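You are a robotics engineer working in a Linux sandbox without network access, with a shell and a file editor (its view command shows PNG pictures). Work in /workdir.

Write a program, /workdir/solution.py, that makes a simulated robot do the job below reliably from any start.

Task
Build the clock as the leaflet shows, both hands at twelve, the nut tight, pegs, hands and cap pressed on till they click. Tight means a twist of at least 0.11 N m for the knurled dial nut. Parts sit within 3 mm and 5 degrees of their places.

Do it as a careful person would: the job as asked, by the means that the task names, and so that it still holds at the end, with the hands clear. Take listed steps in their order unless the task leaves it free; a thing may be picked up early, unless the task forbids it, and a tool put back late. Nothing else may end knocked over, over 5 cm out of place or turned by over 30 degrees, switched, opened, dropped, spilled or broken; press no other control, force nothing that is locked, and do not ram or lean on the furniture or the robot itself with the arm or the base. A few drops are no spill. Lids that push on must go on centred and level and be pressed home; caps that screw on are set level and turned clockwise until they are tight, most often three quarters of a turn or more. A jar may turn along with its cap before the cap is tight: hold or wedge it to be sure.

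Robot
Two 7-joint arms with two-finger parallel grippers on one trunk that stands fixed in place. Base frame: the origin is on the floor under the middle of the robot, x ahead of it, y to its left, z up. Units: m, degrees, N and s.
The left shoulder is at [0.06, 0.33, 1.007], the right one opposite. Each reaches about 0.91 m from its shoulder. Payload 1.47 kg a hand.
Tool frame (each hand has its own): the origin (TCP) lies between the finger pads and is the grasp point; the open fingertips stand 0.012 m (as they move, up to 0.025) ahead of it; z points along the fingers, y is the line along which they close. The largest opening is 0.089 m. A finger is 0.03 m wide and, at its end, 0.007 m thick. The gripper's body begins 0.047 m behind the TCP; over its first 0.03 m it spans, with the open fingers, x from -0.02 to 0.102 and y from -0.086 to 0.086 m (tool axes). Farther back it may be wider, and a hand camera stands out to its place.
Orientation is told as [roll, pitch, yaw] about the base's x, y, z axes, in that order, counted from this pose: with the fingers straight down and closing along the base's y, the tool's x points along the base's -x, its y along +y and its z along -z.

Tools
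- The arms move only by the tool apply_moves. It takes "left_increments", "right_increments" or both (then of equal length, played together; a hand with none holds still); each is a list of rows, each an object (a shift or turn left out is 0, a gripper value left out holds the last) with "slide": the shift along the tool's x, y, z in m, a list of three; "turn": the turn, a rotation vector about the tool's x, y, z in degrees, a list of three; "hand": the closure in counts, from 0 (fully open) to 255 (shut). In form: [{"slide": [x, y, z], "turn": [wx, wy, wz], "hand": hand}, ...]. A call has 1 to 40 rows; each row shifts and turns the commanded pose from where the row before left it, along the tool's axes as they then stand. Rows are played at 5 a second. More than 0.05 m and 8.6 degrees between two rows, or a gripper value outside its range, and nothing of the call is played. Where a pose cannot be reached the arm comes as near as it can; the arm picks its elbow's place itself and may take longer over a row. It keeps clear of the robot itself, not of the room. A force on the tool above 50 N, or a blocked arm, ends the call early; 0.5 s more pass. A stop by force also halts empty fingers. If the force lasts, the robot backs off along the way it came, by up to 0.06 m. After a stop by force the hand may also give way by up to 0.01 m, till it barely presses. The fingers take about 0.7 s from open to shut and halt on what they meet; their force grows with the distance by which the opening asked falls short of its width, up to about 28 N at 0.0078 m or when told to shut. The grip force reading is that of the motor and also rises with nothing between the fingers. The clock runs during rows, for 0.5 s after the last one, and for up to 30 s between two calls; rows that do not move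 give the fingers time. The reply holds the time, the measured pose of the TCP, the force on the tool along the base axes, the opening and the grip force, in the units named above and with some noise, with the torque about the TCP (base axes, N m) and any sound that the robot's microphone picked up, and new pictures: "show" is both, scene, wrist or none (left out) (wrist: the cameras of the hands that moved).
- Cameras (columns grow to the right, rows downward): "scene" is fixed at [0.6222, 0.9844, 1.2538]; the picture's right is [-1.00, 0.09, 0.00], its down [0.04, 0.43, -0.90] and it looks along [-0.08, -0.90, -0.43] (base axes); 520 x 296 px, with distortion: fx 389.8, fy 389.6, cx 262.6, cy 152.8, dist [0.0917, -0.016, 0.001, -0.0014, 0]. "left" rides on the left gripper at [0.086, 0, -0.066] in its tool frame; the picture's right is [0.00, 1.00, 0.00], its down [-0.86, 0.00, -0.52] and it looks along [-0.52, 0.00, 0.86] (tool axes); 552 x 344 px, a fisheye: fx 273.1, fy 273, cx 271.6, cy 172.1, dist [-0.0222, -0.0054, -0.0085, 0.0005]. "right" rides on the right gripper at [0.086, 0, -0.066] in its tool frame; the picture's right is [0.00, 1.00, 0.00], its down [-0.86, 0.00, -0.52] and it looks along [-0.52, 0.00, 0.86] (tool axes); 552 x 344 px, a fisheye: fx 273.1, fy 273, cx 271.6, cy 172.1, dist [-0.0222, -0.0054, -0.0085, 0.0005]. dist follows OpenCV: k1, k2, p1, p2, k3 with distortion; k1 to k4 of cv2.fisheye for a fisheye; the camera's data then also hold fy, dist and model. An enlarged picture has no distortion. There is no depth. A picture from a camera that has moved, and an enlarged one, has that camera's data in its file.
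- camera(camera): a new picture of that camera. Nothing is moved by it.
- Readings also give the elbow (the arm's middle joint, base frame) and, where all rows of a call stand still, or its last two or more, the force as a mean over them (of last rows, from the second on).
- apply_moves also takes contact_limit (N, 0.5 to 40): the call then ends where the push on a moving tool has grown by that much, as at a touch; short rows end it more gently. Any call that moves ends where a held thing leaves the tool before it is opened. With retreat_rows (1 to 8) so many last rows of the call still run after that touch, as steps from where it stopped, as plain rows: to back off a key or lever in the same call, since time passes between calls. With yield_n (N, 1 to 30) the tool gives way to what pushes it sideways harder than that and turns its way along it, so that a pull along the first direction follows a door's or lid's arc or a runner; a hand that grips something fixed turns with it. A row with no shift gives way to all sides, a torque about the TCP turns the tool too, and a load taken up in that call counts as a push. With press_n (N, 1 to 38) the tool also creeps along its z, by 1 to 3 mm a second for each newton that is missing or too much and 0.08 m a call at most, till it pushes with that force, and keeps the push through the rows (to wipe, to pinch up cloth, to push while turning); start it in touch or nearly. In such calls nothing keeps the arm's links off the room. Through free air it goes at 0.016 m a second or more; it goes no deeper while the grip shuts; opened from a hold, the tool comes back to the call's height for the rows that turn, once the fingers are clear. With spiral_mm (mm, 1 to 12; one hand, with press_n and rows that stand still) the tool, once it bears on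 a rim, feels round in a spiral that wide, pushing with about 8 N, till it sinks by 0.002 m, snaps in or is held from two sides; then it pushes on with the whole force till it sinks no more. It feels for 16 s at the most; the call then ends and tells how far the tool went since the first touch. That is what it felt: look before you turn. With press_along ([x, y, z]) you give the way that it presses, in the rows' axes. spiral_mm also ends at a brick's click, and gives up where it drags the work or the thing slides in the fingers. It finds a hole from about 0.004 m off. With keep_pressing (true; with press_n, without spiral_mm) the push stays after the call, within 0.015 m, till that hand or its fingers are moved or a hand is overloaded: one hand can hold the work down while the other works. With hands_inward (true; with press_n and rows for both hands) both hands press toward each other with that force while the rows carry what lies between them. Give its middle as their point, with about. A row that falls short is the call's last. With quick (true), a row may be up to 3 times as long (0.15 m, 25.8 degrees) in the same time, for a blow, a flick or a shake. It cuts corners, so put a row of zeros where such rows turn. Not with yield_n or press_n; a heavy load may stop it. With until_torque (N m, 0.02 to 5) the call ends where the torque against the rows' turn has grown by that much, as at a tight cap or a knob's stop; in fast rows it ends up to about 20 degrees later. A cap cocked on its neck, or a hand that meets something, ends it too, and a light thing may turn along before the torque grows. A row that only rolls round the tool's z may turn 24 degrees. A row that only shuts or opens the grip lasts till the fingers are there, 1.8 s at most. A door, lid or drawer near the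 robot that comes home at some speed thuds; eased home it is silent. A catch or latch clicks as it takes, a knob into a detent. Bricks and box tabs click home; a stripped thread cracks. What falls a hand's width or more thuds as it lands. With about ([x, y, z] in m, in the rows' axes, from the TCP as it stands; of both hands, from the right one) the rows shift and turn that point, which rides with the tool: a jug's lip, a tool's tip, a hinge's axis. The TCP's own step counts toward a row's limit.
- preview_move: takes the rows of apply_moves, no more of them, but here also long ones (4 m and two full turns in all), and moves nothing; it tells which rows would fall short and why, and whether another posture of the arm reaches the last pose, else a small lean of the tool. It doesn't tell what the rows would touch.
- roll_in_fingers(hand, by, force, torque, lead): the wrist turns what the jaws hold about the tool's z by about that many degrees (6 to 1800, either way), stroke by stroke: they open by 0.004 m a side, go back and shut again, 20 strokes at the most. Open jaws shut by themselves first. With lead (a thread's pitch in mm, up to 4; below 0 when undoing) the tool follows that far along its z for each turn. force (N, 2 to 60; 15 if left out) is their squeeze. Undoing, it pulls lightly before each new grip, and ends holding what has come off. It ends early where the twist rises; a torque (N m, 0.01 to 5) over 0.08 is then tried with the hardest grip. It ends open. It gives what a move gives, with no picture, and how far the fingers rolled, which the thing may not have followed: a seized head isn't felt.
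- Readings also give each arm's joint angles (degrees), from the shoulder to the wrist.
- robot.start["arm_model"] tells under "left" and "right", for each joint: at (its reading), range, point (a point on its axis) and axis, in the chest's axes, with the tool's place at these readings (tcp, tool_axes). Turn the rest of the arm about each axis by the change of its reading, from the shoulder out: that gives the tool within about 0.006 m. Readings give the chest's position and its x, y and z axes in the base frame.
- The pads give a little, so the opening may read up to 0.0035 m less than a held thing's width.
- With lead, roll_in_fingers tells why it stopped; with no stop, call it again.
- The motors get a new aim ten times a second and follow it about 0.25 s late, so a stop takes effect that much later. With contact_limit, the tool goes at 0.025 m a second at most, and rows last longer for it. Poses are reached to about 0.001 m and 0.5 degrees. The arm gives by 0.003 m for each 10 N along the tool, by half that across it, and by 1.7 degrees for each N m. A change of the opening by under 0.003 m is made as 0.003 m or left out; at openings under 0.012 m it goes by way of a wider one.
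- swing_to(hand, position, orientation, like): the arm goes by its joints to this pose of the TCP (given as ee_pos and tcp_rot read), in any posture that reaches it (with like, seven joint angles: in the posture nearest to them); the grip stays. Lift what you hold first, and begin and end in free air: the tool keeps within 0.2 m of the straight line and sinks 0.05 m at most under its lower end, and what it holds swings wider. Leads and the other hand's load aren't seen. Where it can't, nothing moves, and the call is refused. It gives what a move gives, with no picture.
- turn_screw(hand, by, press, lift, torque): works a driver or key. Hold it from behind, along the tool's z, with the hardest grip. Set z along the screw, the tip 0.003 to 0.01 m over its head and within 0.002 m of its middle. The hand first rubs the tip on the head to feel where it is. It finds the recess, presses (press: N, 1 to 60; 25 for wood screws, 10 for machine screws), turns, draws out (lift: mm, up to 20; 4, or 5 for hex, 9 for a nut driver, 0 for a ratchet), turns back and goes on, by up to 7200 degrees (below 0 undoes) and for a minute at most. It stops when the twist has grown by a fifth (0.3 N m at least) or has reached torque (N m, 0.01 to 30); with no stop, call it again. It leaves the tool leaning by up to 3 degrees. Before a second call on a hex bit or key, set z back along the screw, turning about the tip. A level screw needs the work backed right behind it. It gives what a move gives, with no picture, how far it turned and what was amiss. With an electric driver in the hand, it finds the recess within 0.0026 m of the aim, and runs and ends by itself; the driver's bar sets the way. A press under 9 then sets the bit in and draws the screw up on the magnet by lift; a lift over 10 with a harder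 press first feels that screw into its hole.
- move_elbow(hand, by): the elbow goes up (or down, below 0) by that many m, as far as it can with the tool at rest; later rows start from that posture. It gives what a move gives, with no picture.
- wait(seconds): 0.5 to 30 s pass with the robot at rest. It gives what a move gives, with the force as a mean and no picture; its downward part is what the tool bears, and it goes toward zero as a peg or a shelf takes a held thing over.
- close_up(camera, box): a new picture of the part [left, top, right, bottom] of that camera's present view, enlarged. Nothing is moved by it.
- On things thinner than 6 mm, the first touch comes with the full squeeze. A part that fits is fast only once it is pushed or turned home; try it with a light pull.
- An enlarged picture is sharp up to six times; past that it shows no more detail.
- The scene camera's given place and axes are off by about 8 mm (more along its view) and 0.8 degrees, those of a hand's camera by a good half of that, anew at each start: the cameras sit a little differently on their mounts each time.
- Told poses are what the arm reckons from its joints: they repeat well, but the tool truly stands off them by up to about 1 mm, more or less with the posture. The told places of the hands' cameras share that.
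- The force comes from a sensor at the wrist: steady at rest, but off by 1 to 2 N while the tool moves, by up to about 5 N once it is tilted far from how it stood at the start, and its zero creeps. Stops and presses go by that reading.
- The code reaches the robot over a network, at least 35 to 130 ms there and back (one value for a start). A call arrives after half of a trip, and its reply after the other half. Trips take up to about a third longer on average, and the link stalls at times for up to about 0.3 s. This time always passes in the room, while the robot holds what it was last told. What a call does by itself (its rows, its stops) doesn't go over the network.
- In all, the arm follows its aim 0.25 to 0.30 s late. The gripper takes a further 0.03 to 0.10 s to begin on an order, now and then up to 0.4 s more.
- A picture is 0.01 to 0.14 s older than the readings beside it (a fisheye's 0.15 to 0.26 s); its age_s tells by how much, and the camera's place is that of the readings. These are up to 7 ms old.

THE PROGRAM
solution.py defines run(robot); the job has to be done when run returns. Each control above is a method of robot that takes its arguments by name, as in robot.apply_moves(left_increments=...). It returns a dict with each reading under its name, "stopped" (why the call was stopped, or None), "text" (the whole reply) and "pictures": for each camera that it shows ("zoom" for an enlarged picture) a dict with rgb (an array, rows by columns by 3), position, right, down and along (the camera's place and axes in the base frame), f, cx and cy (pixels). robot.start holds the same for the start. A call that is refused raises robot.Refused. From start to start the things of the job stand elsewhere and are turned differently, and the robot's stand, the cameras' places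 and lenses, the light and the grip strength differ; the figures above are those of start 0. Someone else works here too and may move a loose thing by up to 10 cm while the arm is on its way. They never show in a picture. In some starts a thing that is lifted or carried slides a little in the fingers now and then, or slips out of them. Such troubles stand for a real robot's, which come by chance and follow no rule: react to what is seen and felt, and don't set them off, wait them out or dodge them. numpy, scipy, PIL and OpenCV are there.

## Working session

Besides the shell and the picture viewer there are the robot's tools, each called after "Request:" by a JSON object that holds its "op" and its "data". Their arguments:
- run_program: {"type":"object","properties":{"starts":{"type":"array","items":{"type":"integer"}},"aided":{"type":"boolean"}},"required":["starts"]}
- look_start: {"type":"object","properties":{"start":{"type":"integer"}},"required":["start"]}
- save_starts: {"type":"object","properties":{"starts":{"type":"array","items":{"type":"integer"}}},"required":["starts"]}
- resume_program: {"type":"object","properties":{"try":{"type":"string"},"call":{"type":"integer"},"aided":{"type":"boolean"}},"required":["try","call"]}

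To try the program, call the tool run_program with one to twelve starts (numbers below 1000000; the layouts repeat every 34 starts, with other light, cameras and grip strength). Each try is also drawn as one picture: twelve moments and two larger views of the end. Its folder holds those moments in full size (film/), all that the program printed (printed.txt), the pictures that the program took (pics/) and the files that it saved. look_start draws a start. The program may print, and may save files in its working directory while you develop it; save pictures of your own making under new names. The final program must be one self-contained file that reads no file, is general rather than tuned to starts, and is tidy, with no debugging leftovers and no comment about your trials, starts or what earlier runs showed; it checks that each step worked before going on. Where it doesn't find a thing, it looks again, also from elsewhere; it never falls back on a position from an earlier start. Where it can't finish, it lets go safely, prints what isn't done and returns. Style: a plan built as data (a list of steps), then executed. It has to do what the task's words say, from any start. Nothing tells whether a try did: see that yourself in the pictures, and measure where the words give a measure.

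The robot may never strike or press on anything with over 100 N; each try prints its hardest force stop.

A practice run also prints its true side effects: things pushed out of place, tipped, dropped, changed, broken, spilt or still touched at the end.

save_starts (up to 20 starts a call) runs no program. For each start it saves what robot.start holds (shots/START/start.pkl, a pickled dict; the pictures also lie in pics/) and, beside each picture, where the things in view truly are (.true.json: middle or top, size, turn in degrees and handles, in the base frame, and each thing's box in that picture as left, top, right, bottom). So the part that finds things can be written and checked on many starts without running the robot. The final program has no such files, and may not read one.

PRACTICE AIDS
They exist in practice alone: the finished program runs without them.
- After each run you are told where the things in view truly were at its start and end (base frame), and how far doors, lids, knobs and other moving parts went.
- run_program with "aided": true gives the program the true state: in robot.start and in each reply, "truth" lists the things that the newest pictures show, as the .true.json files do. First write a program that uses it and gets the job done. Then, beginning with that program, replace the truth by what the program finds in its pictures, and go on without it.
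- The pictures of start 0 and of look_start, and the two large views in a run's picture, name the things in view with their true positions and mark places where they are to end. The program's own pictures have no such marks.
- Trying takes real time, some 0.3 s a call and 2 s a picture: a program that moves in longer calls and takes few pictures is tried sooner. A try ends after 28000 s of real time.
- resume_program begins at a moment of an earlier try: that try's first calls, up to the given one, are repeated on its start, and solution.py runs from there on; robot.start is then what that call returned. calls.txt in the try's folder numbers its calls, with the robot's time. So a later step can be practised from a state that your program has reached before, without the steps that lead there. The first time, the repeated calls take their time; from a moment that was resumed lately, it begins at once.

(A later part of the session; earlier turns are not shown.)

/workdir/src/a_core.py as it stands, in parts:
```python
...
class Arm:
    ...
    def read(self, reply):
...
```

View /workdir/v/a.png

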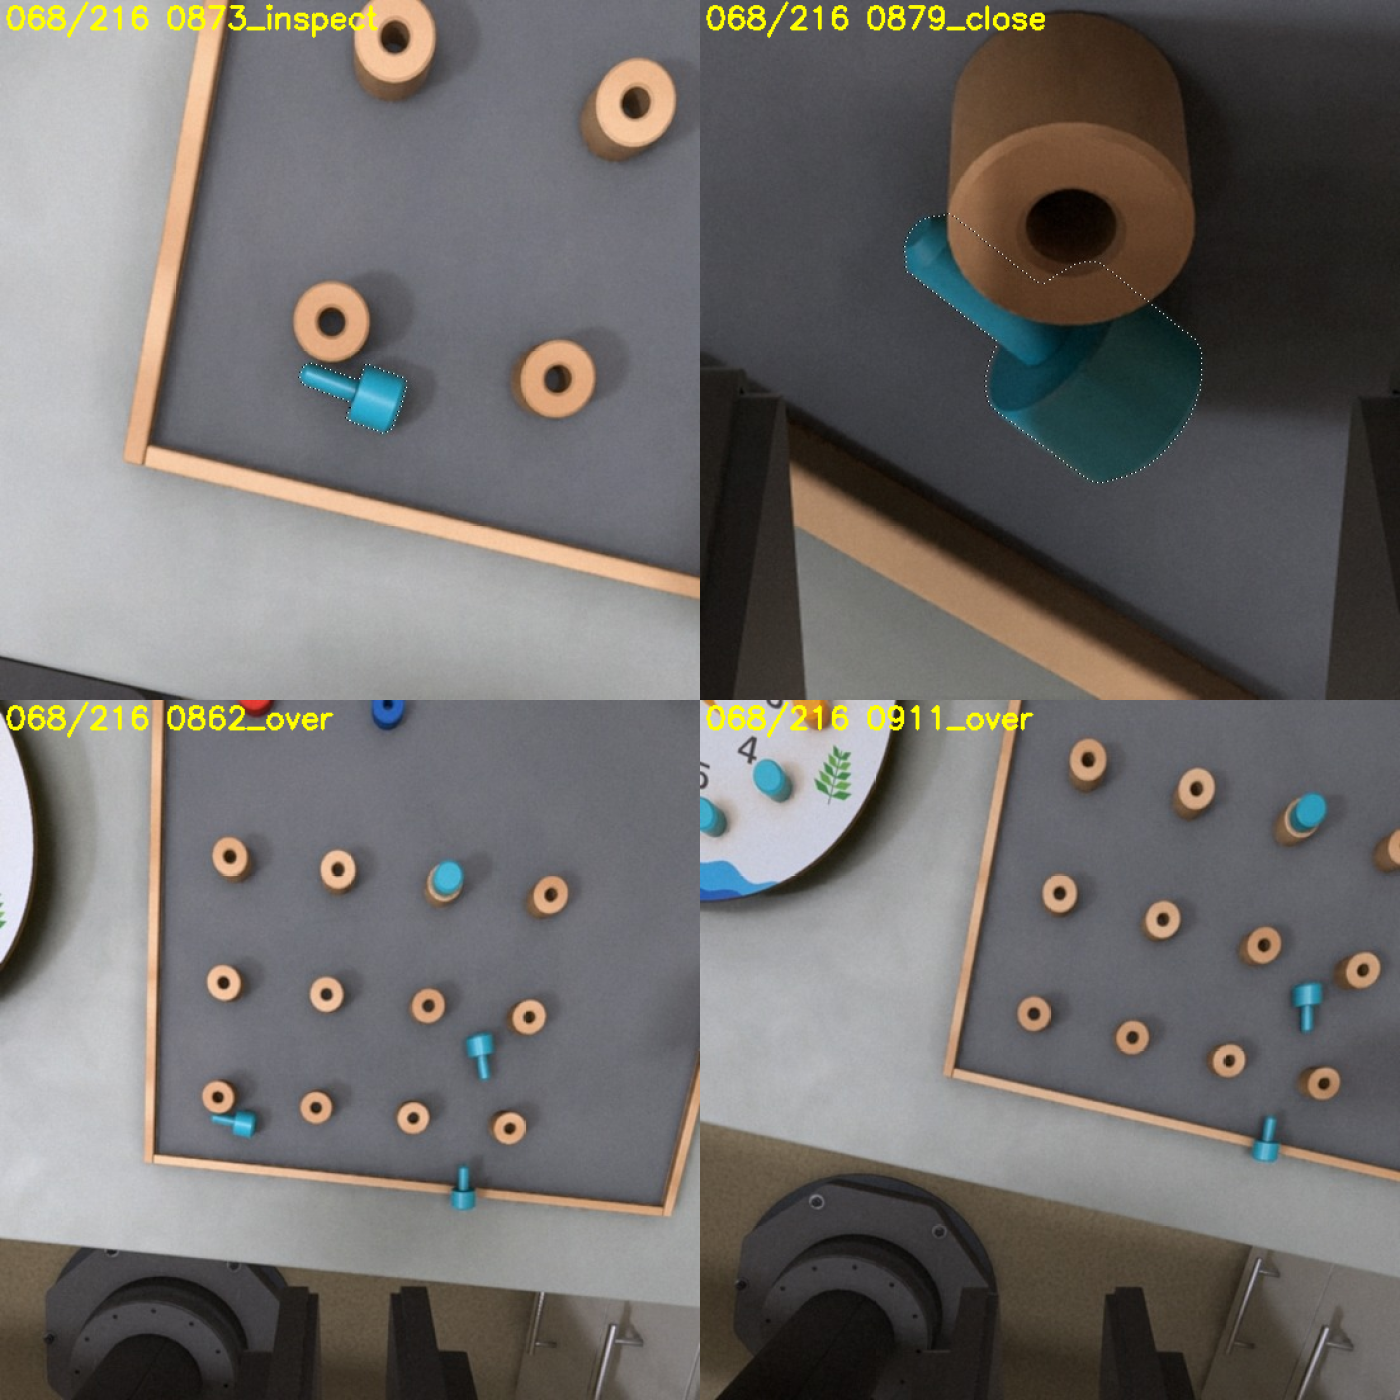

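```bash
cd /workdir && cat > dev/q30.py <<'E'
import re,glob,numpy as np
from scipy.spatial.transform import Rotation as Ro
rows=[]
for f in sorted(glob.glob('/workdir/runs/0[4-6][0-9]_start*/log.txt')):
    L=open(f).read().split('\n'); name=f.split('/')[-2]
    if int(name[:3])<46: continue
    for i,l in enumerate(L):
        if 'relocate' in l and 'peg' in L[i-1]:
            tilt=int(re.search(r'tilt (\d+)',L[i-1]).group(1))
            gap=float(l.split('gap')[1])
            c=next((x for x in L[i+1:i+3] if ' close ' in x),None)
            p=next((x for x in L[i+1:i+4] if ' picked ' in x),None)
            if not c or not p: continue
            w=float(re.search(r'w ([\d.]+)',c).group(1)); w2=float(re.search(r'w ([-\d.]+)',p).group(1))
            held=eval(c[c.rindex('(['):])
            R=Ro.from_rotvec(held[1],degrees=True).as_matrix()
            ang=np.degrees(np.arcsin(abs(R[1,2])))
            t=next((x.split('TROUBLE')[1] for x in L[i+1:i+7] if 'TROUBLE' in x),'')
            rows.append((tilt,round(ang),w,w2,gap,name,l.split(']')[0],t))
import collections
c=collections.Counter((r[0]>70 and r[0]<125, int(round(r[1]/15)*15)) for r in rows)
print(sorted(c.items()))
for r in sorted(rows,key=lambda r:r[1]):
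    if 70<r[0]<125 and r[1]>7: print(r)
E
python dev/q30.py
```

```text
[((False, 0), 17), ((True, 0), 152), ((True, 15), 29), ((True, 30), 21), ((True, 45), 45), ((True, 60), 68), ((True, 75), 47), ((True, 90), 101)]
(91, 15, 14.5, 14.5, 2.9, '046_start38', '[1237 1641s', '')
(90, 15, 14.4, 14.4, 2.2, '046_start39', '[596 790s', '')
(90, 15, 14.4, 14.4, 1.6, '046_start39', '[1137 1508s', '')
(91, 15, 14.1, 14.0, 3.5, '046_start44', '[880 1185s', '')
(90, 15, 15.2, 14.8, 4.7, '053_start74', '[882 1182s', '')
(90, 15, 14.1, 12.5, 1.9, '053_start76', '[848 1166s', '')
(91, 15, 14.0, 13.6, 2.7, '053_start78', '[1220 1639s', '')
(90, 15, 13.9, 13.7, 1.8, '053_start80', '[224 299s', '')
(91, 15, 14.1, 14.0, 1.0, '053_start81', '[628 841s', '')
(90, 15, 13.8, 13.6, 1.8, '061_start148', '[262 342s', '')
(90, 15, 13.7, 13.7, 2.7, '061_start171', '[513 677s', '')
(90, 15, 13.7, 12.4, 2.5, '061_start171', '[1176 1581s', '')
(91, 15, 15.1, 14.9, 3.4, '066_start172', '[986 1376s', '')
(91, 15, 13.9, 12.4, 1.7, '066_start173', '[1026 1406s', '')
(91, 15, 14.6, 14.4, 2.8, '066_start174', '[1219 1753s', '')
(89, 15, 14.5, 14.3, 1.2, '066_start175', '[925 1247s', '')
(90, 15, 14.1, 12.4, 1.9, '066_start178', '[990 1410s', ' stopped (right hand): the held thing left the tool; the commanded pose is now the measured one')
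(90, 15, 14.0, 14.0, 3.1, '066_start180', '[975 1386s', '')
(90, 15, 13.8, 13.6, 1.8, '066_start182', '[300 424s', '')
(90, 15, 13.8, 13.9, 2.3, '066_start182', '[1063 1512s', '')
(91, 15, 14.1, 14.4, 1.0, '066_start183', '[746 994s', '')
(90, 15, 13.8, 13.7, 2.9, '067_start205', '[416 574s', '')
(91, 15, 14.5, 14.5, 2.8, '067_start208', '[1045 1482s', '')
(90, 15, 14.4, 14.4, 2.1, '068_start209', '[671 895s', '')
(89, 15, 14.4, 14.4, 1.9, '068_start209', '[1032 1392s', '')
(90, 15, 14.3, 14.1, 4.8, '068_start213', '[330 417s', '')
(91, 15, 14.1, 12.5, 1.7, '068_start214', '[1362 1911s', '')
(90, 15, 14.1, 14.0, 1.9, '068_start217', '[468 638s', '')
(91, 15, 14.1, 14.0, 0.5, '068_start217', '[672 917s', '')
(91, 30, 17.8, 12.9, 2.2, '046_start38', '[1133 1494s', '')
(90, 30, 16.9, 10.8, 2.0, '046_start48', '[446 604s', '')
(89, 30, 18.4, 14.8, 2.8, '046_start50', '[808 1065s', '')
(91, 30, 18.7, 13.7, 2.3, '053_start74', '[1117 1513s', '')
(90, 30, 17.3, 14.1, 3.3, '053_start76', '[516 708s', '')
(90, 30, 17.1, 13.7, 1.9, '053_start80', '[1022 1355s', '')
(90, 30, 17.3, 12.3, 1.4, '053_start81', '[1135 1535s', '')
(90, 30, 16.9, 0.0, 2.0, '053_start82', '[314 432s', ' the orange peg is not in the fingers')
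(90, 30, 18.4, 13.3, 2.9, '053_start84', '[344 452s', '')
(90, 30, 18.4, 14.9, 2.9, '061_start152', '[288 390s', '')
(91, 30, 18.5, 13.3, 2.4, '061_start153', '[299 405s', '')
(90, 30, 17.9, 12.8, 2.5, '066_start174', '[1114 1598s', '')
(90, 30, 17.3, 12.4, 3.2, '066_start178', '[574 812s', '')
(90, 30, 17.5, 13.9, 0.3, '066_start179', '[367 516s', '')
(90, 30, 17.2, 12.4, 2.4, '066_start180', '[1424 2022s', '')
(90, 30, 18.5, 14.8, 3.5, '067_start186', '[238 325s', '')
(91, 30, 19.1, 13.6, 1.9, '067_start188', '[217 294s', '')
(90, 30, 17.8, 14.5, 3.1, '067_start208', '[942 1330s', '')
(90, 30, 18.5, 14.5, 3.3, '068_start210', '[902 1206s', '')
(90, 30, 17.3, 12.4, 3.3, '068_start212', '[563 775s', '')
(89, 30, 18.4, 14.9, 2.6, '068_start220', '[245 325s', '')
(90, 45, 19.6, 12.5, 4.2, '046_start34', '[769 1034s', '')
(90, 45, 20.5, 13.0, 2.3, '046_start39', '[237 316s', '')
(90, 45, 20.1, 12.4, 2.2, '046_start44', '[466 631s', '')
(91, 45, 20.1, 0.0, 2.8, '046_start44', '[1305 1780s', ' the teal peg is not in the fingers')
(90, 45, 19.6, 12.0, 1.8, '046_start53', '[487 669s', '')
(91, 45, 21.6, 13.7, 1.4, '053_start74', '[981 1322s', '')
(91, 45, 21.7, 15.2, 3.1, '053_start74', '[1083 1468s', ' the fingers hold more than the teal peg')
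(90, 45, 20.1, 14.4, 1.6, '053_start76', '[1253 1741s', ' the fingers hold more than the teal peg')
(90, 45, 20.4, 12.5, 3.0, '053_start77', '[363 463s', '')
(90, 45, 21.2, 13.2, 4.8, '053_start79', '[371 514s', '')
(91, 45, 19.8, 11.9, 2.0, '053_start80', '[784 1021s', '')
(91, 45, 20.0, 12.9, 1.8, '053_start81', '[348 452s', '')
(91, 45, 20.0, 12.3, 3.1, '053_start81', '[449 594s', '')
(90, 45, 20.0, 13.9, 2.1, '061_start146', '[537 719s', '')
(91, 45, 19.6, 14.0, 2.1, '061_start148', '[836 1080s', ' the fingers hold more than the teal peg')
(91, 45, 20.1, 14.9, 1.7, '061_start149', '[333 448s', ' the orange peg is not in the fingers')
(90, 45, 20.1, 12.4, 3.7, '061_start149', '[445 606s', '')
(90, 45, 20.0, 12.2, 2.1, '065_start146', '[255 633s', '')
(90, 45, 19.8, 12.4, 3.1, '066_start173', '[750 1015s', '')
(90, 45, 20.7, 12.8, 2.1, '066_start174', '[980 1403s', '')
(90, 45, 20.6, 14.0, 2.3, '066_start175', '[238 319s', '')
(90, 45, 21.4, 13.7, 2.4, '066_start176', '[901 1228s', '')
(90, 45, 20.3, 15.1, 2.7, '066_start179', '[331 469s', ' the fingers hold more than the orange peg')
(91, 45, 20.3, 12.8, 2.4, '066_start179', '[657 921s', '')
(91, 45, 20.0, 12.4, 2.1, '066_start180', '[389 556s', '')
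(90, 45, 20.0, 14.5, -0.5, '066_start180', '[1114 1584s', '')
(91, 45, 20.0, 15.2, 2.4, '066_start180', '[1528 2172s', ' the fingers hold more than the teal peg')
(90, 45, 21.3, 13.2, 3.6, '066_start181', '[438 592s', '')
(91, 45, 22.1, 0.0, 1.5, '067_start188', '[483 678s', ' the orange peg is not in the fingers')
(91, 45, 22.1, 15.6, 2.8, '067_start188', '[847 1190s', ' the fingers hold more than the teal peg')
(90, 45, 22.1, 15.6, 3.2, '067_start188', '[990 1392s', '')
(90, 45, 22.1, 13.3, 0.1, '067_start188', '[1093 1540s', '')
(90, 45, 19.8, 12.1, 2.2, '067_start207', '[1029 1297s', '')
(90, 45, 19.8, 12.4, 3.7, '067_start207', '[1237 1580s', '')
(91, 45, 20.5, 12.7, 2.2, '068_start209', '[232 307s', '')
(90, 45, 21.5, 14.8, 2.1, '068_start210', '[868 1164s', ' the fingers hold more than the teal peg')
(91, 45, 21.5, 13.3, 0.6, '068_start210', '[1022 1371s', ' stopped in row 6 (right hand): the held thing left the tool; the commanded pose is now the measured one')
(91, 45, 20.1, 12.4, 2.1, '068_start212', '[997 1373s', '')
(90, 45, 20.1, 16.0, 1.5, '068_start212', '[1099 1519s', ' the fingers hold more than the teal peg')
(90, 45, 20.3, 15.2, 2.7, '068_start213', '[433 557s', ' the fingers hold more than the orange peg')
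(89, 45, 20.3, 12.3, 1.9, '068_start213', '[622 798s', '')
(91, 45, 20.3, 12.7, 0.2, '068_start213', '[1033 1365s', '')
(90, 45, 20.0, 12.5, 2.0, '068_start214', '[241 327s', '')
(91, 45, 19.7, 14.0, 2.1, '068_start216', '[873 1181s', ' the fingers hold more than the teal peg')
(90, 45, 19.7, 12.2, 2.0, '068_start216', '[975 1307s', '')
(90, 60, 21.8, 22.0, 3.0, '046_start34', '[74 90s', '')
(90, 60, 23.6, 23.7, 4.2, '046_start36', '[1188 1594s', '')
(91, 60, 23.6, 23.8, 2.4, '046_start45', '[745 1048s', '')
(89, 60, 21.8, 22.0, 2.0, '046_start48', '[1184 1597s', '')
(90, 60, 23.7, 23.6, 3.9, '046_start50', '[515 684s', '')
(90, 60, 23.7, 23.6, 5.2, '046_start50', '[1003 1331s', '')
(89, 60, 21.8, 22.0, 2.9, '047_start68', '[80 93s', '')
(90, 60, 22.1, 22.0, 2.3, '053_start78', '[387 498s', '')
(90, 60, 22.1, 22.4, 2.4, '053_start78', '[521 679s', '')
(91, 60, 22.1, 21.6, 1.9, '053_start78', '[1532 2085s', ' stopped in row 3 (right hand): the held thing left the tool; the commanded pose is now the measured one')
(90, 60, 23.6, 23.8, 2.4, '053_start79', '[1122 1630s', '')
(90, 60, 22.0, 14.0, 3.1, '053_start80', '[989 1312s', ' the fingers hold more than the teal peg')
(90, 60, 21.8, 21.7, 2.1, '053_start82', '[897 1232s', '')
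(91, 60, 21.8, 22.0, -0.8, '053_start82', '[1545 2103s', '')
(91, 60, 21.3, 21.1, 1.8, '053_start83', '[866 1182s', '')
(90, 60, 23.6, 23.5, 3.8, '053_start84', '[547 738s', '')
(91, 60, 23.6, 23.5, 2.6, '053_start84', '[753 1017s', ' stopped (right hand): the held thing left the tool; the commanded pose is now the measured one')
(90, 60, 23.6, 23.5, 5.2, '053_start84', '[943 1272s', '')
(91, 60, 23.6, 23.6, 2.4, '061_start147', '[772 1106s', '')
(90, 60, 21.8, 14.4, 2.4, '061_start148', '[1045 1370s', '')
(91, 60, 21.7, 21.5, 4.5, '061_start150', '[436 605s', '')
(89, 60, 21.7, 21.5, 2.1, '061_start150', '[840 1149s', '')
(91, 60, 21.1, 20.8, 3.6, '061_start151', '[1409 1904s', '')
(91, 60, 21.1, 21.3, 2.2, '061_start151', '[1581 2150s', '')
(90, 60, 23.6, 23.8, 4.1, '061_start152', '[391 537s', '')
(90, 60, 23.6, 23.8, 5.1, '061_start152', '[672 932s', '')
(90, 60, 23.6, 23.8, 2.6, '061_start152', '[773 1082s', '')
(90, 60, 23.8, 24.1, 1.9, '061_start153', '[398 542s', ' stopped in row 4 (right hand): the held thing left the tool; the commanded pose is now the measured one')
(90, 60, 21.6, 21.6, 2.2, '061_start155', '[517 689s', '')
(90, 60, 21.8, 21.8, 3.0, '061_start170', '[78 94s', '')
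(90, 60, 21.6, 21.6, 2.2, '061_start171', '[1308 1763s', '')
(90, 60, 23.8, 13.2, 3.6, '066_start172', '[1120 1563s', '')
(91, 60, 23.8, 23.5, 4.2, '066_start172', '[1222 1713s', '')
(91, 60, 23.8, 23.7, 4.3, '066_start176', '[1006 1375s', '')
(90, 60, 22.2, 14.8, 2.1, '066_start178', '[1222 1744s', '')
(90, 60, 22.5, 22.9, -0.4, '066_start179', '[973 1384s', '')
(91, 60, 22.5, 22.9, 3.6, '066_start179', '[1074 1540s', '')
(92, 60, 22.1, 0.0, 1.4, '066_start180', '[1078 1534s', ' the teal peg is not in the fingers')
(90, 60, 23.6, 23.6, 2.4, '066_start181', '[1021 1430s', '')
(91, 60, 21.8, 22.1, 1.8, '066_start182', '[843 1193s', '')
(90, 60, 22.3, 14.8, 1.8, '066_start183', '[235 313s', '')
(90, 60, 22.3, 22.3, 2.2, '066_start183', '[1270 1704s', '')
(90, 60, 22.3, 22.3, 2.6, '066_start183', '[1408 1891s', '')
(90, 60, 21.7, 22.0, 2.3, '067_start184', '[863 1157s', '')
(90, 60, 21.2, 21.3, 3.4, '067_start185', '[824 1088s', '')
(91, 60, 21.2, 21.6, 2.0, '067_start185', '[1024 1372s', '')
(89, 60, 23.8, 23.6, 3.7, '067_start186', '[466 648s', '')
(89, 60, 23.8, 23.6, 2.6, '067_start186', '[826 1146s', ' the teal peg is not in the fingers')
(91, 60, 23.8, 5.2, 1.9, '067_start186', '[968 1348s', ' the teal peg is not in the fingers')
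(90, 60, 23.8, 23.6, 5.1, '067_start186', '[1304 1832s', '')
(90, 60, 23.8, 23.5, 1.8, '067_start187', '[442 565s', '')
(90, 60, 24.5, 24.5, 2.4, '067_start188', '[1196 1694s', '')
(90, 60, 21.7, 21.5, 2.2, '067_start189', '[500 708s', '')
(89, 60, 21.8, 22.1, 2.1, '067_start204', '[619 820s', '')
(91, 60, 23.7, 23.7, 4.1, '067_start206', '[983 1338s', '')
(90, 60, 23.7, 23.7, 2.8, '067_start206', '[1085 1483s', '')
(90, 60, 23.8, 24.1, -0.2, '068_start210', '[1066 1429s', ' stopped in row 6 (right hand): the held thing left the tool; the commanded pose is now the measured one')
(91, 60, 23.8, 23.5, 4.0, '068_start210', '[1202 1612s', '')
(90, 60, 22.6, 22.8, 2.5, '068_start213', '[469 600s', '')
(91, 60, 23.8, 23.5, 2.6, '068_start215', '[758 1019s', ' stopped (right hand): the held thing left the tool; the commanded pose is now the measured one')
(90, 60, 21.8, 21.6, 2.3, '068_start216', '[297 405s', '')
(90, 60, 22.2, 14.3, 1.9, '068_start217', '[305 414s', '')
(90, 60, 21.7, 21.6, 2.2, '068_start218', '[1266 1789s', '')
(91, 60, 21.0, 21.1, 3.6, '068_start219', '[918 1265s', '')
(90, 60, 21.1, 21.1, 1.7, '068_start219', '[1097 1523s', '')
(90, 60, 23.7, 23.6, 3.6, '068_start220', '[450 615s', '')
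(90, 60, 23.7, 23.6, 2.6, '068_start220', '[857 1164s', '')
(90, 60, 23.7, 23.6, 5.2, '068_start220', '[1061 1452s', '')
(91, 75, 22.3, 22.4, 2.8, '046_start34', '[873 1182s', '')
(90, 75, 22.3, 9.7, 3.5, '046_start34', '[975 1326s', '')
(91, 75, 22.3, 22.0, 3.7, '046_start35', '[321 436s', '')
(91, 75, 22.3, 22.3, 2.7, '046_start35', '[1125 1550s', '')
(90, 75, 24.3, 24.3, 2.3, '046_start36', '[889 1186s', '')
(90, 75, 23.6, 23.7, -0.5, '046_start38', '[537 716s', '')
(90, 75, 23.6, 23.7, 2.6, '046_start38', '[883 1156s', ' the teal peg is not in the fingers')
(90, 75, 23.4, 23.8, 2.4, '046_start39', '[394 524s', '')
(91, 75, 22.9, 22.9, 1.8, '046_start44', '[989 1335s', '')
(90, 75, 22.4, 22.3, 2.4, '046_start48', '[906 1218s', '')
(90, 75, 22.3, 22.0, 2.6, '046_start53', '[361 492s', '')
(90, 75, 24.7, 24.4, 2.5, '053_start74', '[275 359s', '')
(90, 75, 24.7, 24.4, 4.1, '053_start74', '[378 502s', '')
(90, 75, 23.3, 23.2, 2.3, '053_start77', '[627 807s', '')
(91, 75, 23.3, 23.2, 4.2, '053_start77', '[974 1278s', '')
(90, 75, 22.7, 10.8, 1.0, '053_start78', '[1325 1786s', '')
(90, 75, 24.2, 24.1, 3.1, '053_start79', '[781 1120s', '')
(92, 75, 22.8, 22.7, 2.6, '053_start81', '[1266 1713s', '')
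(90, 75, 22.4, 22.4, 2.3, '053_start82', '[345 474s', '')
(91, 75, 22.4, 22.4, 2.4, '053_start82', '[999 1377s', '')
(91, 75, 24.2, 11.9, 0.1, '053_start84', '[1151 1570s', '')
(91, 75, 24.3, 24.5, 2.1, '053_start85', '[236 325s', '')
(90, 75, 24.3, 24.5, 2.2, '053_start85', '[362 505s', '')
(91, 75, 24.2, 24.4, 3.1, '061_start147', '[674 960s', '')
(90, 75, 22.3, 22.3, 2.6, '061_start150', '[1049 1434s', '')
(90, 75, 22.2, 22.4, 2.6, '061_start155', '[414 551s', '')
(91, 75, 22.4, 22.4, 3.0, '061_start170', '[821 1072s', '')
(90, 75, 22.4, 22.4, 3.5, '061_start170', '[999 1315s', '')
(90, 75, 22.2, 22.3, 3.7, '061_start171', '[409 536s', '')
(91, 75, 23.6, 23.6, 0.1, '066_start174', '[510 731s', '')
(91, 75, 23.5, 23.5, 2.1, '066_start175', '[394 526s', '')
(91, 75, 24.4, 24.1, 3.4, '066_start176', '[279 371s', '')
(91, 75, 22.7, 22.8, 2.1, '066_start180', '[1236 1760s', '')
(90, 75, 22.3, 22.4, 3.1, '067_start184', '[963 1294s', '')
(90, 75, 24.5, 24.5, 2.0, '067_start187', '[342 431s', '')
(89, 75, 25.2, 25.2, 2.2, '067_start188', '[515 722s', '')
(90, 75, 22.3, 22.0, 2.5, '067_start189', '[400 564s', '')
(90, 75, 22.4, 22.4, 2.3, '067_start204', '[1009 1349s', '')
(90, 75, 22.4, 22.4, 2.0, '067_start204', '[1110 1494s', '')
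(90, 75, 22.4, 22.3, 3.8, '067_start205', '[311 424s', '')
(90, 75, 22.4, 22.3, 3.2, '067_start205', '[1067 1502s', '')
(91, 75, 23.6, 23.7, -0.3, '067_start208', '[634 904s', '')
(90, 75, 23.4, 23.7, 2.4, '068_start209', '[412 554s', '')
(90, 75, 24.5, 24.4, 3.1, '068_start210', '[282 371s', '')
(92, 75, 22.8, 0.0, 2.0, '068_start214', '[745 1017s', ' the teal peg is not in the fingers')
(90, 75, 24.5, 24.0, 3.0, '068_start215', '[655 878s', '')
(91, 75, 22.3, 22.4, 2.9, '068_start218', '[951 1341s', '')
(93, 87, 22.2, 22.3, 2.2, '046_start44', '[1196 1627s', '')
(93, 87, 22.0, 22.4, 2.1, '053_start78', '[1073 1442s', '')
(93, 87, 23.6, 24.1, 1.1, '061_start152', '[1082 1538s', '')
(93, 87, 23.7, 24.0, 1.8, '066_start172', '[562 772s', '')
(93, 87, 22.9, 23.2, 2.1, '066_start175', '[771 1036s', '')
(93, 87, 23.7, 23.9, 1.9, '067_start206', '[455 603s', '')
(93, 87, 23.8, 24.1, 1.9, '068_start210', '[1099 1472s', '')
(93, 87, 23.7, 23.9, 1.6, '068_start220', '[1255 1735s', '')
(92, 88, 23.5, 24.0, 2.1, '046_start36', '[559 736s', '')
(92, 88, 23.7, 24.0, 1.1, '046_start50', '[1236 1650s', '')
(92, 88, 22.0, 0.0, 1.5, '053_start78', '[1043 1399s', ' the teal peg is not in the fingers')
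(92, 88, 23.5, 23.5, 1.7, '053_start84', '[1251 1726s', '')
(92, 88, 22.2, 22.4, 2.0, '061_start149', '[1133 1586s', '')
(92, 88, 22.2, 22.3, 2.0, '066_start183', '[1234 1661s', ' stopped in row 1 (right hand): the held thing left the tool; the commanded pose is now the measured one')
(92, 88, 23.7, 23.6, 1.6, '067_start186', '[773 1071s', ' stopped in row 4 (right hand): the held thing left the tool; the commanded pose is now the measured one')
(92, 88, 23.7, 23.6, 2.1, '067_start186', '[1207 1690s', '')
(92, 88, 22.6, 23.2, 2.2, '068_start209', '[773 1038s', '')
(92, 88, 22.2, 22.2, 3.2, '068_start214', '[776 1061s', '')
(92, 88, 22.1, 22.4, 2.0, '068_start217', '[1042 1436s', '')
(91, 89, 21.6, 22.0, 2.0, '046_start34', '[670 890s', '')
(89, 89, 21.1, 21.3, 2.4, '053_start75', '[747 975s', '')
(89, 89, 22.2, 22.1, 4.4, '053_start76', '[413 564s', '')
(91, 89, 22.2, 10.4, 0.5, '053_start76', '[1053 1459s', '')
(91, 89, 21.9, 22.4, 4.0, '053_start78', '[290 379s', '')
(91, 89, 22.1, 22.4, 1.6, '053_start81', '[1034 1408s', '')
(91, 89, 21.1, 21.1, 2.1, '053_start83', '[972 1333s', '')
(91, 89, 23.5, 23.5, 2.0, '053_start84', '[870 1177s', '')
(91, 89, 22.2, 22.4, 1.7, '061_start149', '[933 1298s', '')
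(91, 89, 21.7, 22.1, 2.0, '061_start170', '[720 936s', '')
(91, 89, 23.6, 23.7, 4.2, '066_start176', '[731 992s', '')
(91, 89, 22.1, 22.4, 3.9, '066_start178', '[471 663s', '')
(89, 89, 22.1, 22.0, 3.3, '066_start178', '[1128 1605s', '')
(91, 89, 22.0, 22.1, 3.6, '066_start180', '[232 324s', '')
(91, 89, 22.2, 22.3, 1.6, '066_start183', '[1030 1383s', '')
(91, 89, 21.6, 21.6, 1.5, '067_start184', '[379 512s', '')
(91, 89, 21.7, 21.8, 2.8, '067_start204', '[831 1106s', '')
(91, 89, 21.9, 22.0, 7.3, '067_start207', '[555 700s', '')
(91, 89, 21.9, 22.0, 1.5, '067_start207', '[1339 1718s', '')
(89, 89, 21.2, 21.1, 2.7, '068_start211', '[837 1127s', '')
(89, 89, 22.1, 22.4, 3.9, '068_start212', '[894 1230s', '')
(91, 89, 22.1, 22.4, -0.5, '068_start212', '[1349 1864s', '')
(91, 89, 22.4, 22.4, 1.9, '068_start213', '[857 1122s', '')
(91, 89, 22.1, 21.5, -0.5, '068_start214', '[1077 1497s', '')
(91, 89, 22.1, 22.4, 1.6, '068_start217', '[945 1300s', '')
(91, 89, 21.6, 21.6, 1.1, '068_start218', '[341 493s', '')
(91, 89, 21.6, 21.6, 6.2, '068_start218', '[565 813s', '')
(91, 89, 20.9, 21.1, 2.1, '068_start219', '[816 1116s', '')
(91, 89, 23.5, 23.6, 2.7, '068_start220', '[349 474s', '')
(90, 90, 23.5, 24.0, 3.4, '046_start36', '[453 592s', '')
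(90, 90, 22.8, 22.8, 2.8, '046_start38', '[1025 1348s', '')
(90, 90, 22.6, 23.0, 2.0, '046_start39', '[768 1020s', '')
(90, 90, 22.6, 22.7, 2.7, '046_start39', '[981 1299s', '')
(90, 90, 22.1, 22.0, 4.1, '046_start44', '[237 316s', '')
(90, 90, 23.4, 23.8, 2.9, '046_start45', '[342 469s', '')
(90, 90, 23.4, 23.8, 5.4, '046_start45', '[845 1194s', '')
(90, 90, 21.6, 21.6, 5.5, '046_start48', '[623 846s', '')
(90, 90, 23.6, 23.6, 2.6, '046_start50', '[410 540s', '')
(90, 90, 23.6, 23.6, 1.9, '046_start50', '[907 1199s', '')
(90, 90, 22.2, 22.4, 3.3, '053_start76', '[951 1316s', '')
(90, 90, 23.4, 23.8, 3.8, '053_start79', '[402 563s', '')
(90, 90, 23.4, 23.8, 4.2, '053_start79', '[1016 1471s', '')
(90, 90, 21.8, 21.6, 5.6, '053_start80', '[738 964s', ' stopped (right hand): the held thing left the tool; the commanded pose is now the measured one')
(90, 90, 21.8, 10.4, 1.5, '053_start80', '[888 1169s', '')
(90, 90, 21.7, 21.7, 4.8, '053_start82', '[619 848s', '')
(90, 90, 21.1, 21.1, 1.9, '053_start83', '[764 1040s', '')
(90, 90, 23.5, 23.5, 2.7, '053_start84', '[445 594s', '')
(90, 90, 23.5, 23.8, 4.8, '053_start85', '[906 1242s', '')
(90, 90, 22.1, 22.1, 4.2, '061_start146', '[236 316s', '')
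(90, 90, 23.4, 23.6, 2.0, '061_start147', '[422 582s', '')
(90, 90, 23.4, 23.6, 4.3, '061_start147', '[939 1354s', '')
(90, 90, 21.7, 21.6, 5.8, '061_start148', '[631 802s', '')
(90, 90, 21.6, 21.5, 1.4, '061_start150', '[334 462s', '')
(90, 90, 21.0, 21.3, 2.8, '061_start151', '[1763 2415s', '')
(90, 90, 23.4, 23.8, 2.7, '061_start152', '[491 682s', '')
(90, 90, 23.4, 23.8, 1.9, '061_start152', '[979 1386s', '')
(90, 90, 22.1, 22.4, 4.0, '065_start146', '[139 481s', '')
(90, 90, 23.6, 23.5, 3.6, '066_start172', '[459 628s', '')
(90, 90, 21.8, 22.1, 4.7, '066_start173', '[412 557s', '')
(90, 90, 22.9, 22.8, 3.1, '066_start174', '[881 1261s', '')
(90, 90, 22.9, 22.8, 5.3, '066_start174', '[1011 1449s', '')
(90, 90, 22.8, 22.7, 4.2, '066_start175', '[1080 1463s', '')
(90, 90, 21.1, 21.3, -1.1, '066_start177', '[465 612s', '')
(90, 90, 21.1, 21.3, 2.8, '066_start177', '[1162 1562s', '')
(90, 90, 22.1, 22.0, 3.8, '066_start178', '[1023 1455s', '')
(90, 90, 23.5, 23.6, 1.9, '066_start181', '[823 1140s', '')
(90, 90, 23.5, 23.6, 4.3, '066_start181', '[924 1286s', '')
(90, 90, 21.7, 21.8, 5.7, '066_start182', '[634 884s', '')
(90, 90, 22.2, 22.0, 2.8, '066_start183', '[404 539s', '')
(90, 90, 21.1, 21.3, 2.4, '067_start177', '[830 1120s', '')
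(90, 90, 21.1, 21.3, 1.8, '067_start185', '[924 1230s', '')
(90, 90, 23.7, 23.6, 2.7, '067_start186', '[368 512s', '')
(90, 90, 23.6, 23.5, 4.6, '067_start187', '[932 1206s', '')
(90, 90, 21.9, 22.0, 2.3, '067_start207', '[1060 1341s', '')
(90, 90, 22.8, 22.8, 2.9, '067_start208', '[1264 1801s', '')
(90, 90, 22.6, 22.8, 3.0, '068_start209', '[929 1251s', '')
(90, 90, 22.1, 22.0, 4.4, '068_start212', '[458 627s', '')
(90, 90, 22.1, 21.8, 3.6, '068_start214', '[342 468s', '')
(90, 90, 23.6, 23.5, 3.1, '068_start215', '[294 390s', '')
(90, 90, 23.6, 23.5, 4.2, '068_start215', '[1144 1524s', '')
(90, 90, 21.7, 21.6, 5.6, '068_start216', '[773 1040s', '')
(90, 90, 23.5, 23.6, 1.9, '068_start220', '[958 1310s', '')
```

```bash
cd /workdir && cat dev/load.py | head -70; cat dev/q27.py; grep -n "class Peg" -A48 src/c_parts.py
```

```text
import pickle,glob,cv2,numpy as np,os
def stream(f):
    out=[]
    if not os.path.exists(f): return out
    with open(f,'rb') as h:
        while True:
            try: out.append(pickle.load(h))
            except EOFError: return out
def rundir(k): return glob.glob(f'/workdir/runs/{k}*')[0] if not os.path.isdir(str(k)) else k
def calls(k):
    d=rundir(k); C=stream(d+'/calls.pkl'); files=sorted(glob.glob(d+'/pics/*.png'),key=lambda f:int(os.path.basename(f).split('_')[0]))
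    z=[f for f in files if 'zoom' in f]; i=0
    for name,kw,r in C:
        for c,p in r['pictures'].items():
            if c=='zoom': p['file']=z[i] if i<len(z) else None; i+=1
    return C
def rgb(p): return cv2.imread(p['file'])[:,:,::-1].copy()
def program():
    import sys,types
    g={'__name__':'sol'}
    for f in sorted(glob.glob('/workdir/src/*.py')): exec(compile(open(f).read(),f,'exec'),g)
    m=types.ModuleType('sol'); m.__dict__.update(g); sys.modules['sol']=m; m._rec=lambda:None
    return g
def kept(k):
    C=calls(k); out=stream(rundir(k)+'/keep.pkl')
    for e in out:
        p=C[e['n']][2].get('pictures',{}).get('zoom') if e['n']<len(C) else None
        e['pic']=p
        e['reading']=[c[2] for c in C[:e['n']+1] if 'time' in c[2]][-1]
    return out
def grid(ims,n,out,size=None):
    ims=[np.ascontiguousarray(np.clip(i,0,255).astype(np.uint8)) for i in ims]
    if size: ims=[cv2.resize(i,(size,size*i.shape[0]//i.shape[1]),interpolation=cv2.INTER_AREA) for i in ims]
    h=max(i.shape[0] for i in ims); w=max(i.shape[1] for i in ims)
    ims=[cv2.copyMakeBorder(i,0,h-i.shape[0],0,w-i.shape[1],0) for i in ims]
    while len(ims)%n: ims.append(ims[0]*0)
    cv2.imwrite(out,np.vstack([np.hstack(ims[i:i+n]) for i in range(0,len(ims),n)])[:,:,::-1])
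class Data:
    """views of a survey run"""
    def __init__(s,run,g):
        s.g=g; s.K=kept(run); s.cal=[e for e in s.K if e['tag']=='calib'][0]['out']; s.grey={}
        for side in('left','right'):
            e=[e for e in s.K if e['tag']=='case' and e['side']==side][0]
            s.grey[side]=1; v=s.view(e); ring=s.cal[side][0]
            px=v.pixels(ring[:3]+g['circle'](0.088,-0.024)); px=px[v.shows(px)].astype(int)
            m=np.median(v.rgb[px[:,1],px[:,0]],axis=0); s.grey[side]=m/m.mean()
        s.ring=s.cal['right'][0]; s.k=s.ring[3]/0.06
    def table(s,side): return s.cal[side][0][2]-0.0236*s.k
    def view(s,e):
        g=s.g; p=dict(e['pic']); p['rgb']=rgb(p); side=e['side']; r=e['reading']
        R=g['Rotation'].from_euler('xyz',r[side+'_tcp_rot'],degrees=True).as_matrix()@g['FINGERS_DOWN']
        return g['View'](p,g['told_pose'](p).nudged(s.cal[side][1]),s.grey[side],[(g['Pose'](r[side+'_ee_pos'],R),r[side+'_opening'])])
    def of(s,tag,name='',side=None): return [e for e in s.K if e['tag']==tag and name in e.get('thing',{}).get('name','') and side in(None,e['side'])]
def draw(g,view,groups,zoom=1,crop=None):
    im=cv2.resize(np.clip(view.rgb,0,255).astype(np.uint8),None,fx=zoom,fy=zoom,interpolation=cv2.INTER_CUBIC); allp=[]
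    for pieces in groups:
        ends,sh,n=g['outline'](view,pieces,3.0)
        px=(view.pixels(g['between'](pieces,ends,sh))+0.5)*zoom-0.5; allp.append((view.pixels(np.vstack(pieces))+0.5)*zoom)
        for p in px:
            x,y=np.round(p).astype(int)
            if 0<=x<im.shape[1] and 0<=y<im.shape[0]: im[y,x]=(255,255,255); im[y,max(x-1,0)]=(0,0,0)
    if crop:
        c=(np.vstack(allp).min(0)+np.vstack(allp).max(0))/2; im=cv2.getRectSubPix(im,(crop,crop),tuple(np.round(c)))
    return im
def survey(d,g):
    D=pickle.load(open(d+'/data.pkl','rb'))
    def view(e):
        p=dict(e['pic']); p['rgb']=cv2.imdecode(p['rgb'],1); v=g['View'](p,e['pose'],e['grey'],e['hands']); v.spot=e['spot']; return v
    D['view']=view; return D
"""replays the cap inspections"""
import sys,time; sys.path.insert(0,'/workdir/dev')
from replay import *
for d in sorted(sum([glob.glob('/workdir/runs/%s*'%p) for p in sys.argv[1:]],[])):
    run=os.path.basename(d)
    if not os.path.exists(d+'/state_22.pkl'): continue
    B,F=bench(run,22); C=F.C; k=None; part=Cap(B.mm); n=0; out=[]
    L=open(d+'/log.txt').read().split('\n')
    if run=='066_start177': L=['===== 22','[1723 s] inspect cap ([685,-254,737.5]) tilt - - -','[1737 s] inspect cap ([685,-254,737.5]) tilt - - -']
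    for l in L:
        m=re.search(r'===== (\d+)',l)
        if m: k=int(m.group(1))
        if k==22 and '] inspect' in l and n<2:
            n+=1; i=int(l[1:].split()[0]); ix=[j for j in range(i-14,i+1) if C[j][0]=='close_up'][-3:]
            av=[view_at(B,C,j) for j in ix]; arm=av[0][0]; views=[v for _,v in av]
            spot=np.array(eval(re.search(r'\((\[.*?\])',l).group(1)))/1000
            S=part.sightings(views,B.on_table(arm,spot),0.025,B.rests_at(arm,part,spot),4)[:1]
            for p,q in S:
                out.append('%s > %.0f %.2f %.0f d %.1f close %.2f'%(' '.join(l.split()[-3:]),angle_between(p.R[:,2],UP),q,part.likeness(views,p),np.linalg.norm(p.p-spot)*1000,part.fit_at_rest(views[-1:],p)[1]))
            if not S: out.append(' '.join(l.split()[-2:])+' > none')
    print(run.replace('start',''),' | '.join(out))
339:class Peg(RoundPart):
340-    """Its origin is under the head, and its z runs from the stem to the head."""
341-
342-    radius, height, stem, stem_width, socket = 6.0, 9.5, 12.0, 4.7, 14.0
343-    pieces = [turned_part((6, 0), (6, 8.6), (5.1, 9.5)), turned_part((1.3, -12), (2.35, -10.9), (2.35, 0))]
344-
345-    def __init__(self, mm, colour):
346-        self.mm, self.colour, self.name = mm, colour, colour + " peg"
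347-
348-    def tipping(self, pose):
349-        return 0 if is_lying(pose) else 60
350-
351-    def layers(self, view, pose):
352-        return [(self.field(view), self.pieces[:1] if is_upright(pose) else self.pieces)]
353-
354-    def convinces(self, views, pose):
355-        """The cap has no stem, and a hand's blade is longer than one."""
356-        axis = pose(block((0,), (0,), (4, -9.5, -19, -27)) * self.mm)
357-        head, stem, *beyond = np.median([sample(self.field(view), view.pixels(axis)) for view in views], axis=0)
358-        return super().convinces(views, pose) and (is_upright(pose) or stem > 0.4 * head > min(beyond))
359-
360-    def guesses(self, view, floor, half):
361-        found = []
362-        for spot in blobs(self.chart(view, floor, self.radius, half), self.field(view), 3 * MM, 0.3, 0.008)[:10]:
363-            found += self.on_its_side(view, spot, floor, range(0, 360, 15)) + [
364-                self.centred(view, spot, floor, self.socket + self.height / 2, UP),
365-                self.centred(view, spot, floor, self.height / 2, -UP)]
366-        return found
367-
368-
369-class Crown(Part):
370-    """A peg's head or the cap as the hand that holds it sees it: the side is pale, the upper edge is plain."""
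371-
372-    def __init__(self, part):
373-        self.mm, self.colour, edge = part.mm, part.colour, part.height - 0.9
374-        self.pieces = [cylinder(part.radius, edge - 0.1, edge), cylinder(part.radius, 0, edge)]
375-
376-    def layers(self, view, pose):
377-        tint = view.tint(self.colour, ("grey", "blue"))
378-        return [(self.field(view), self.pieces[:1]), (np.minimum(tint, 0.4), self.pieces[1:])]
379-
380-
381-class Gleam(Part):
382-    """A brass part as it looks from straight above, where it mirrors the light."""
383-
384-    def __init__(self, part):
385-        self.mm, self.pieces = part.mm, part.pieces
386-
387-    def field(self, view):
```

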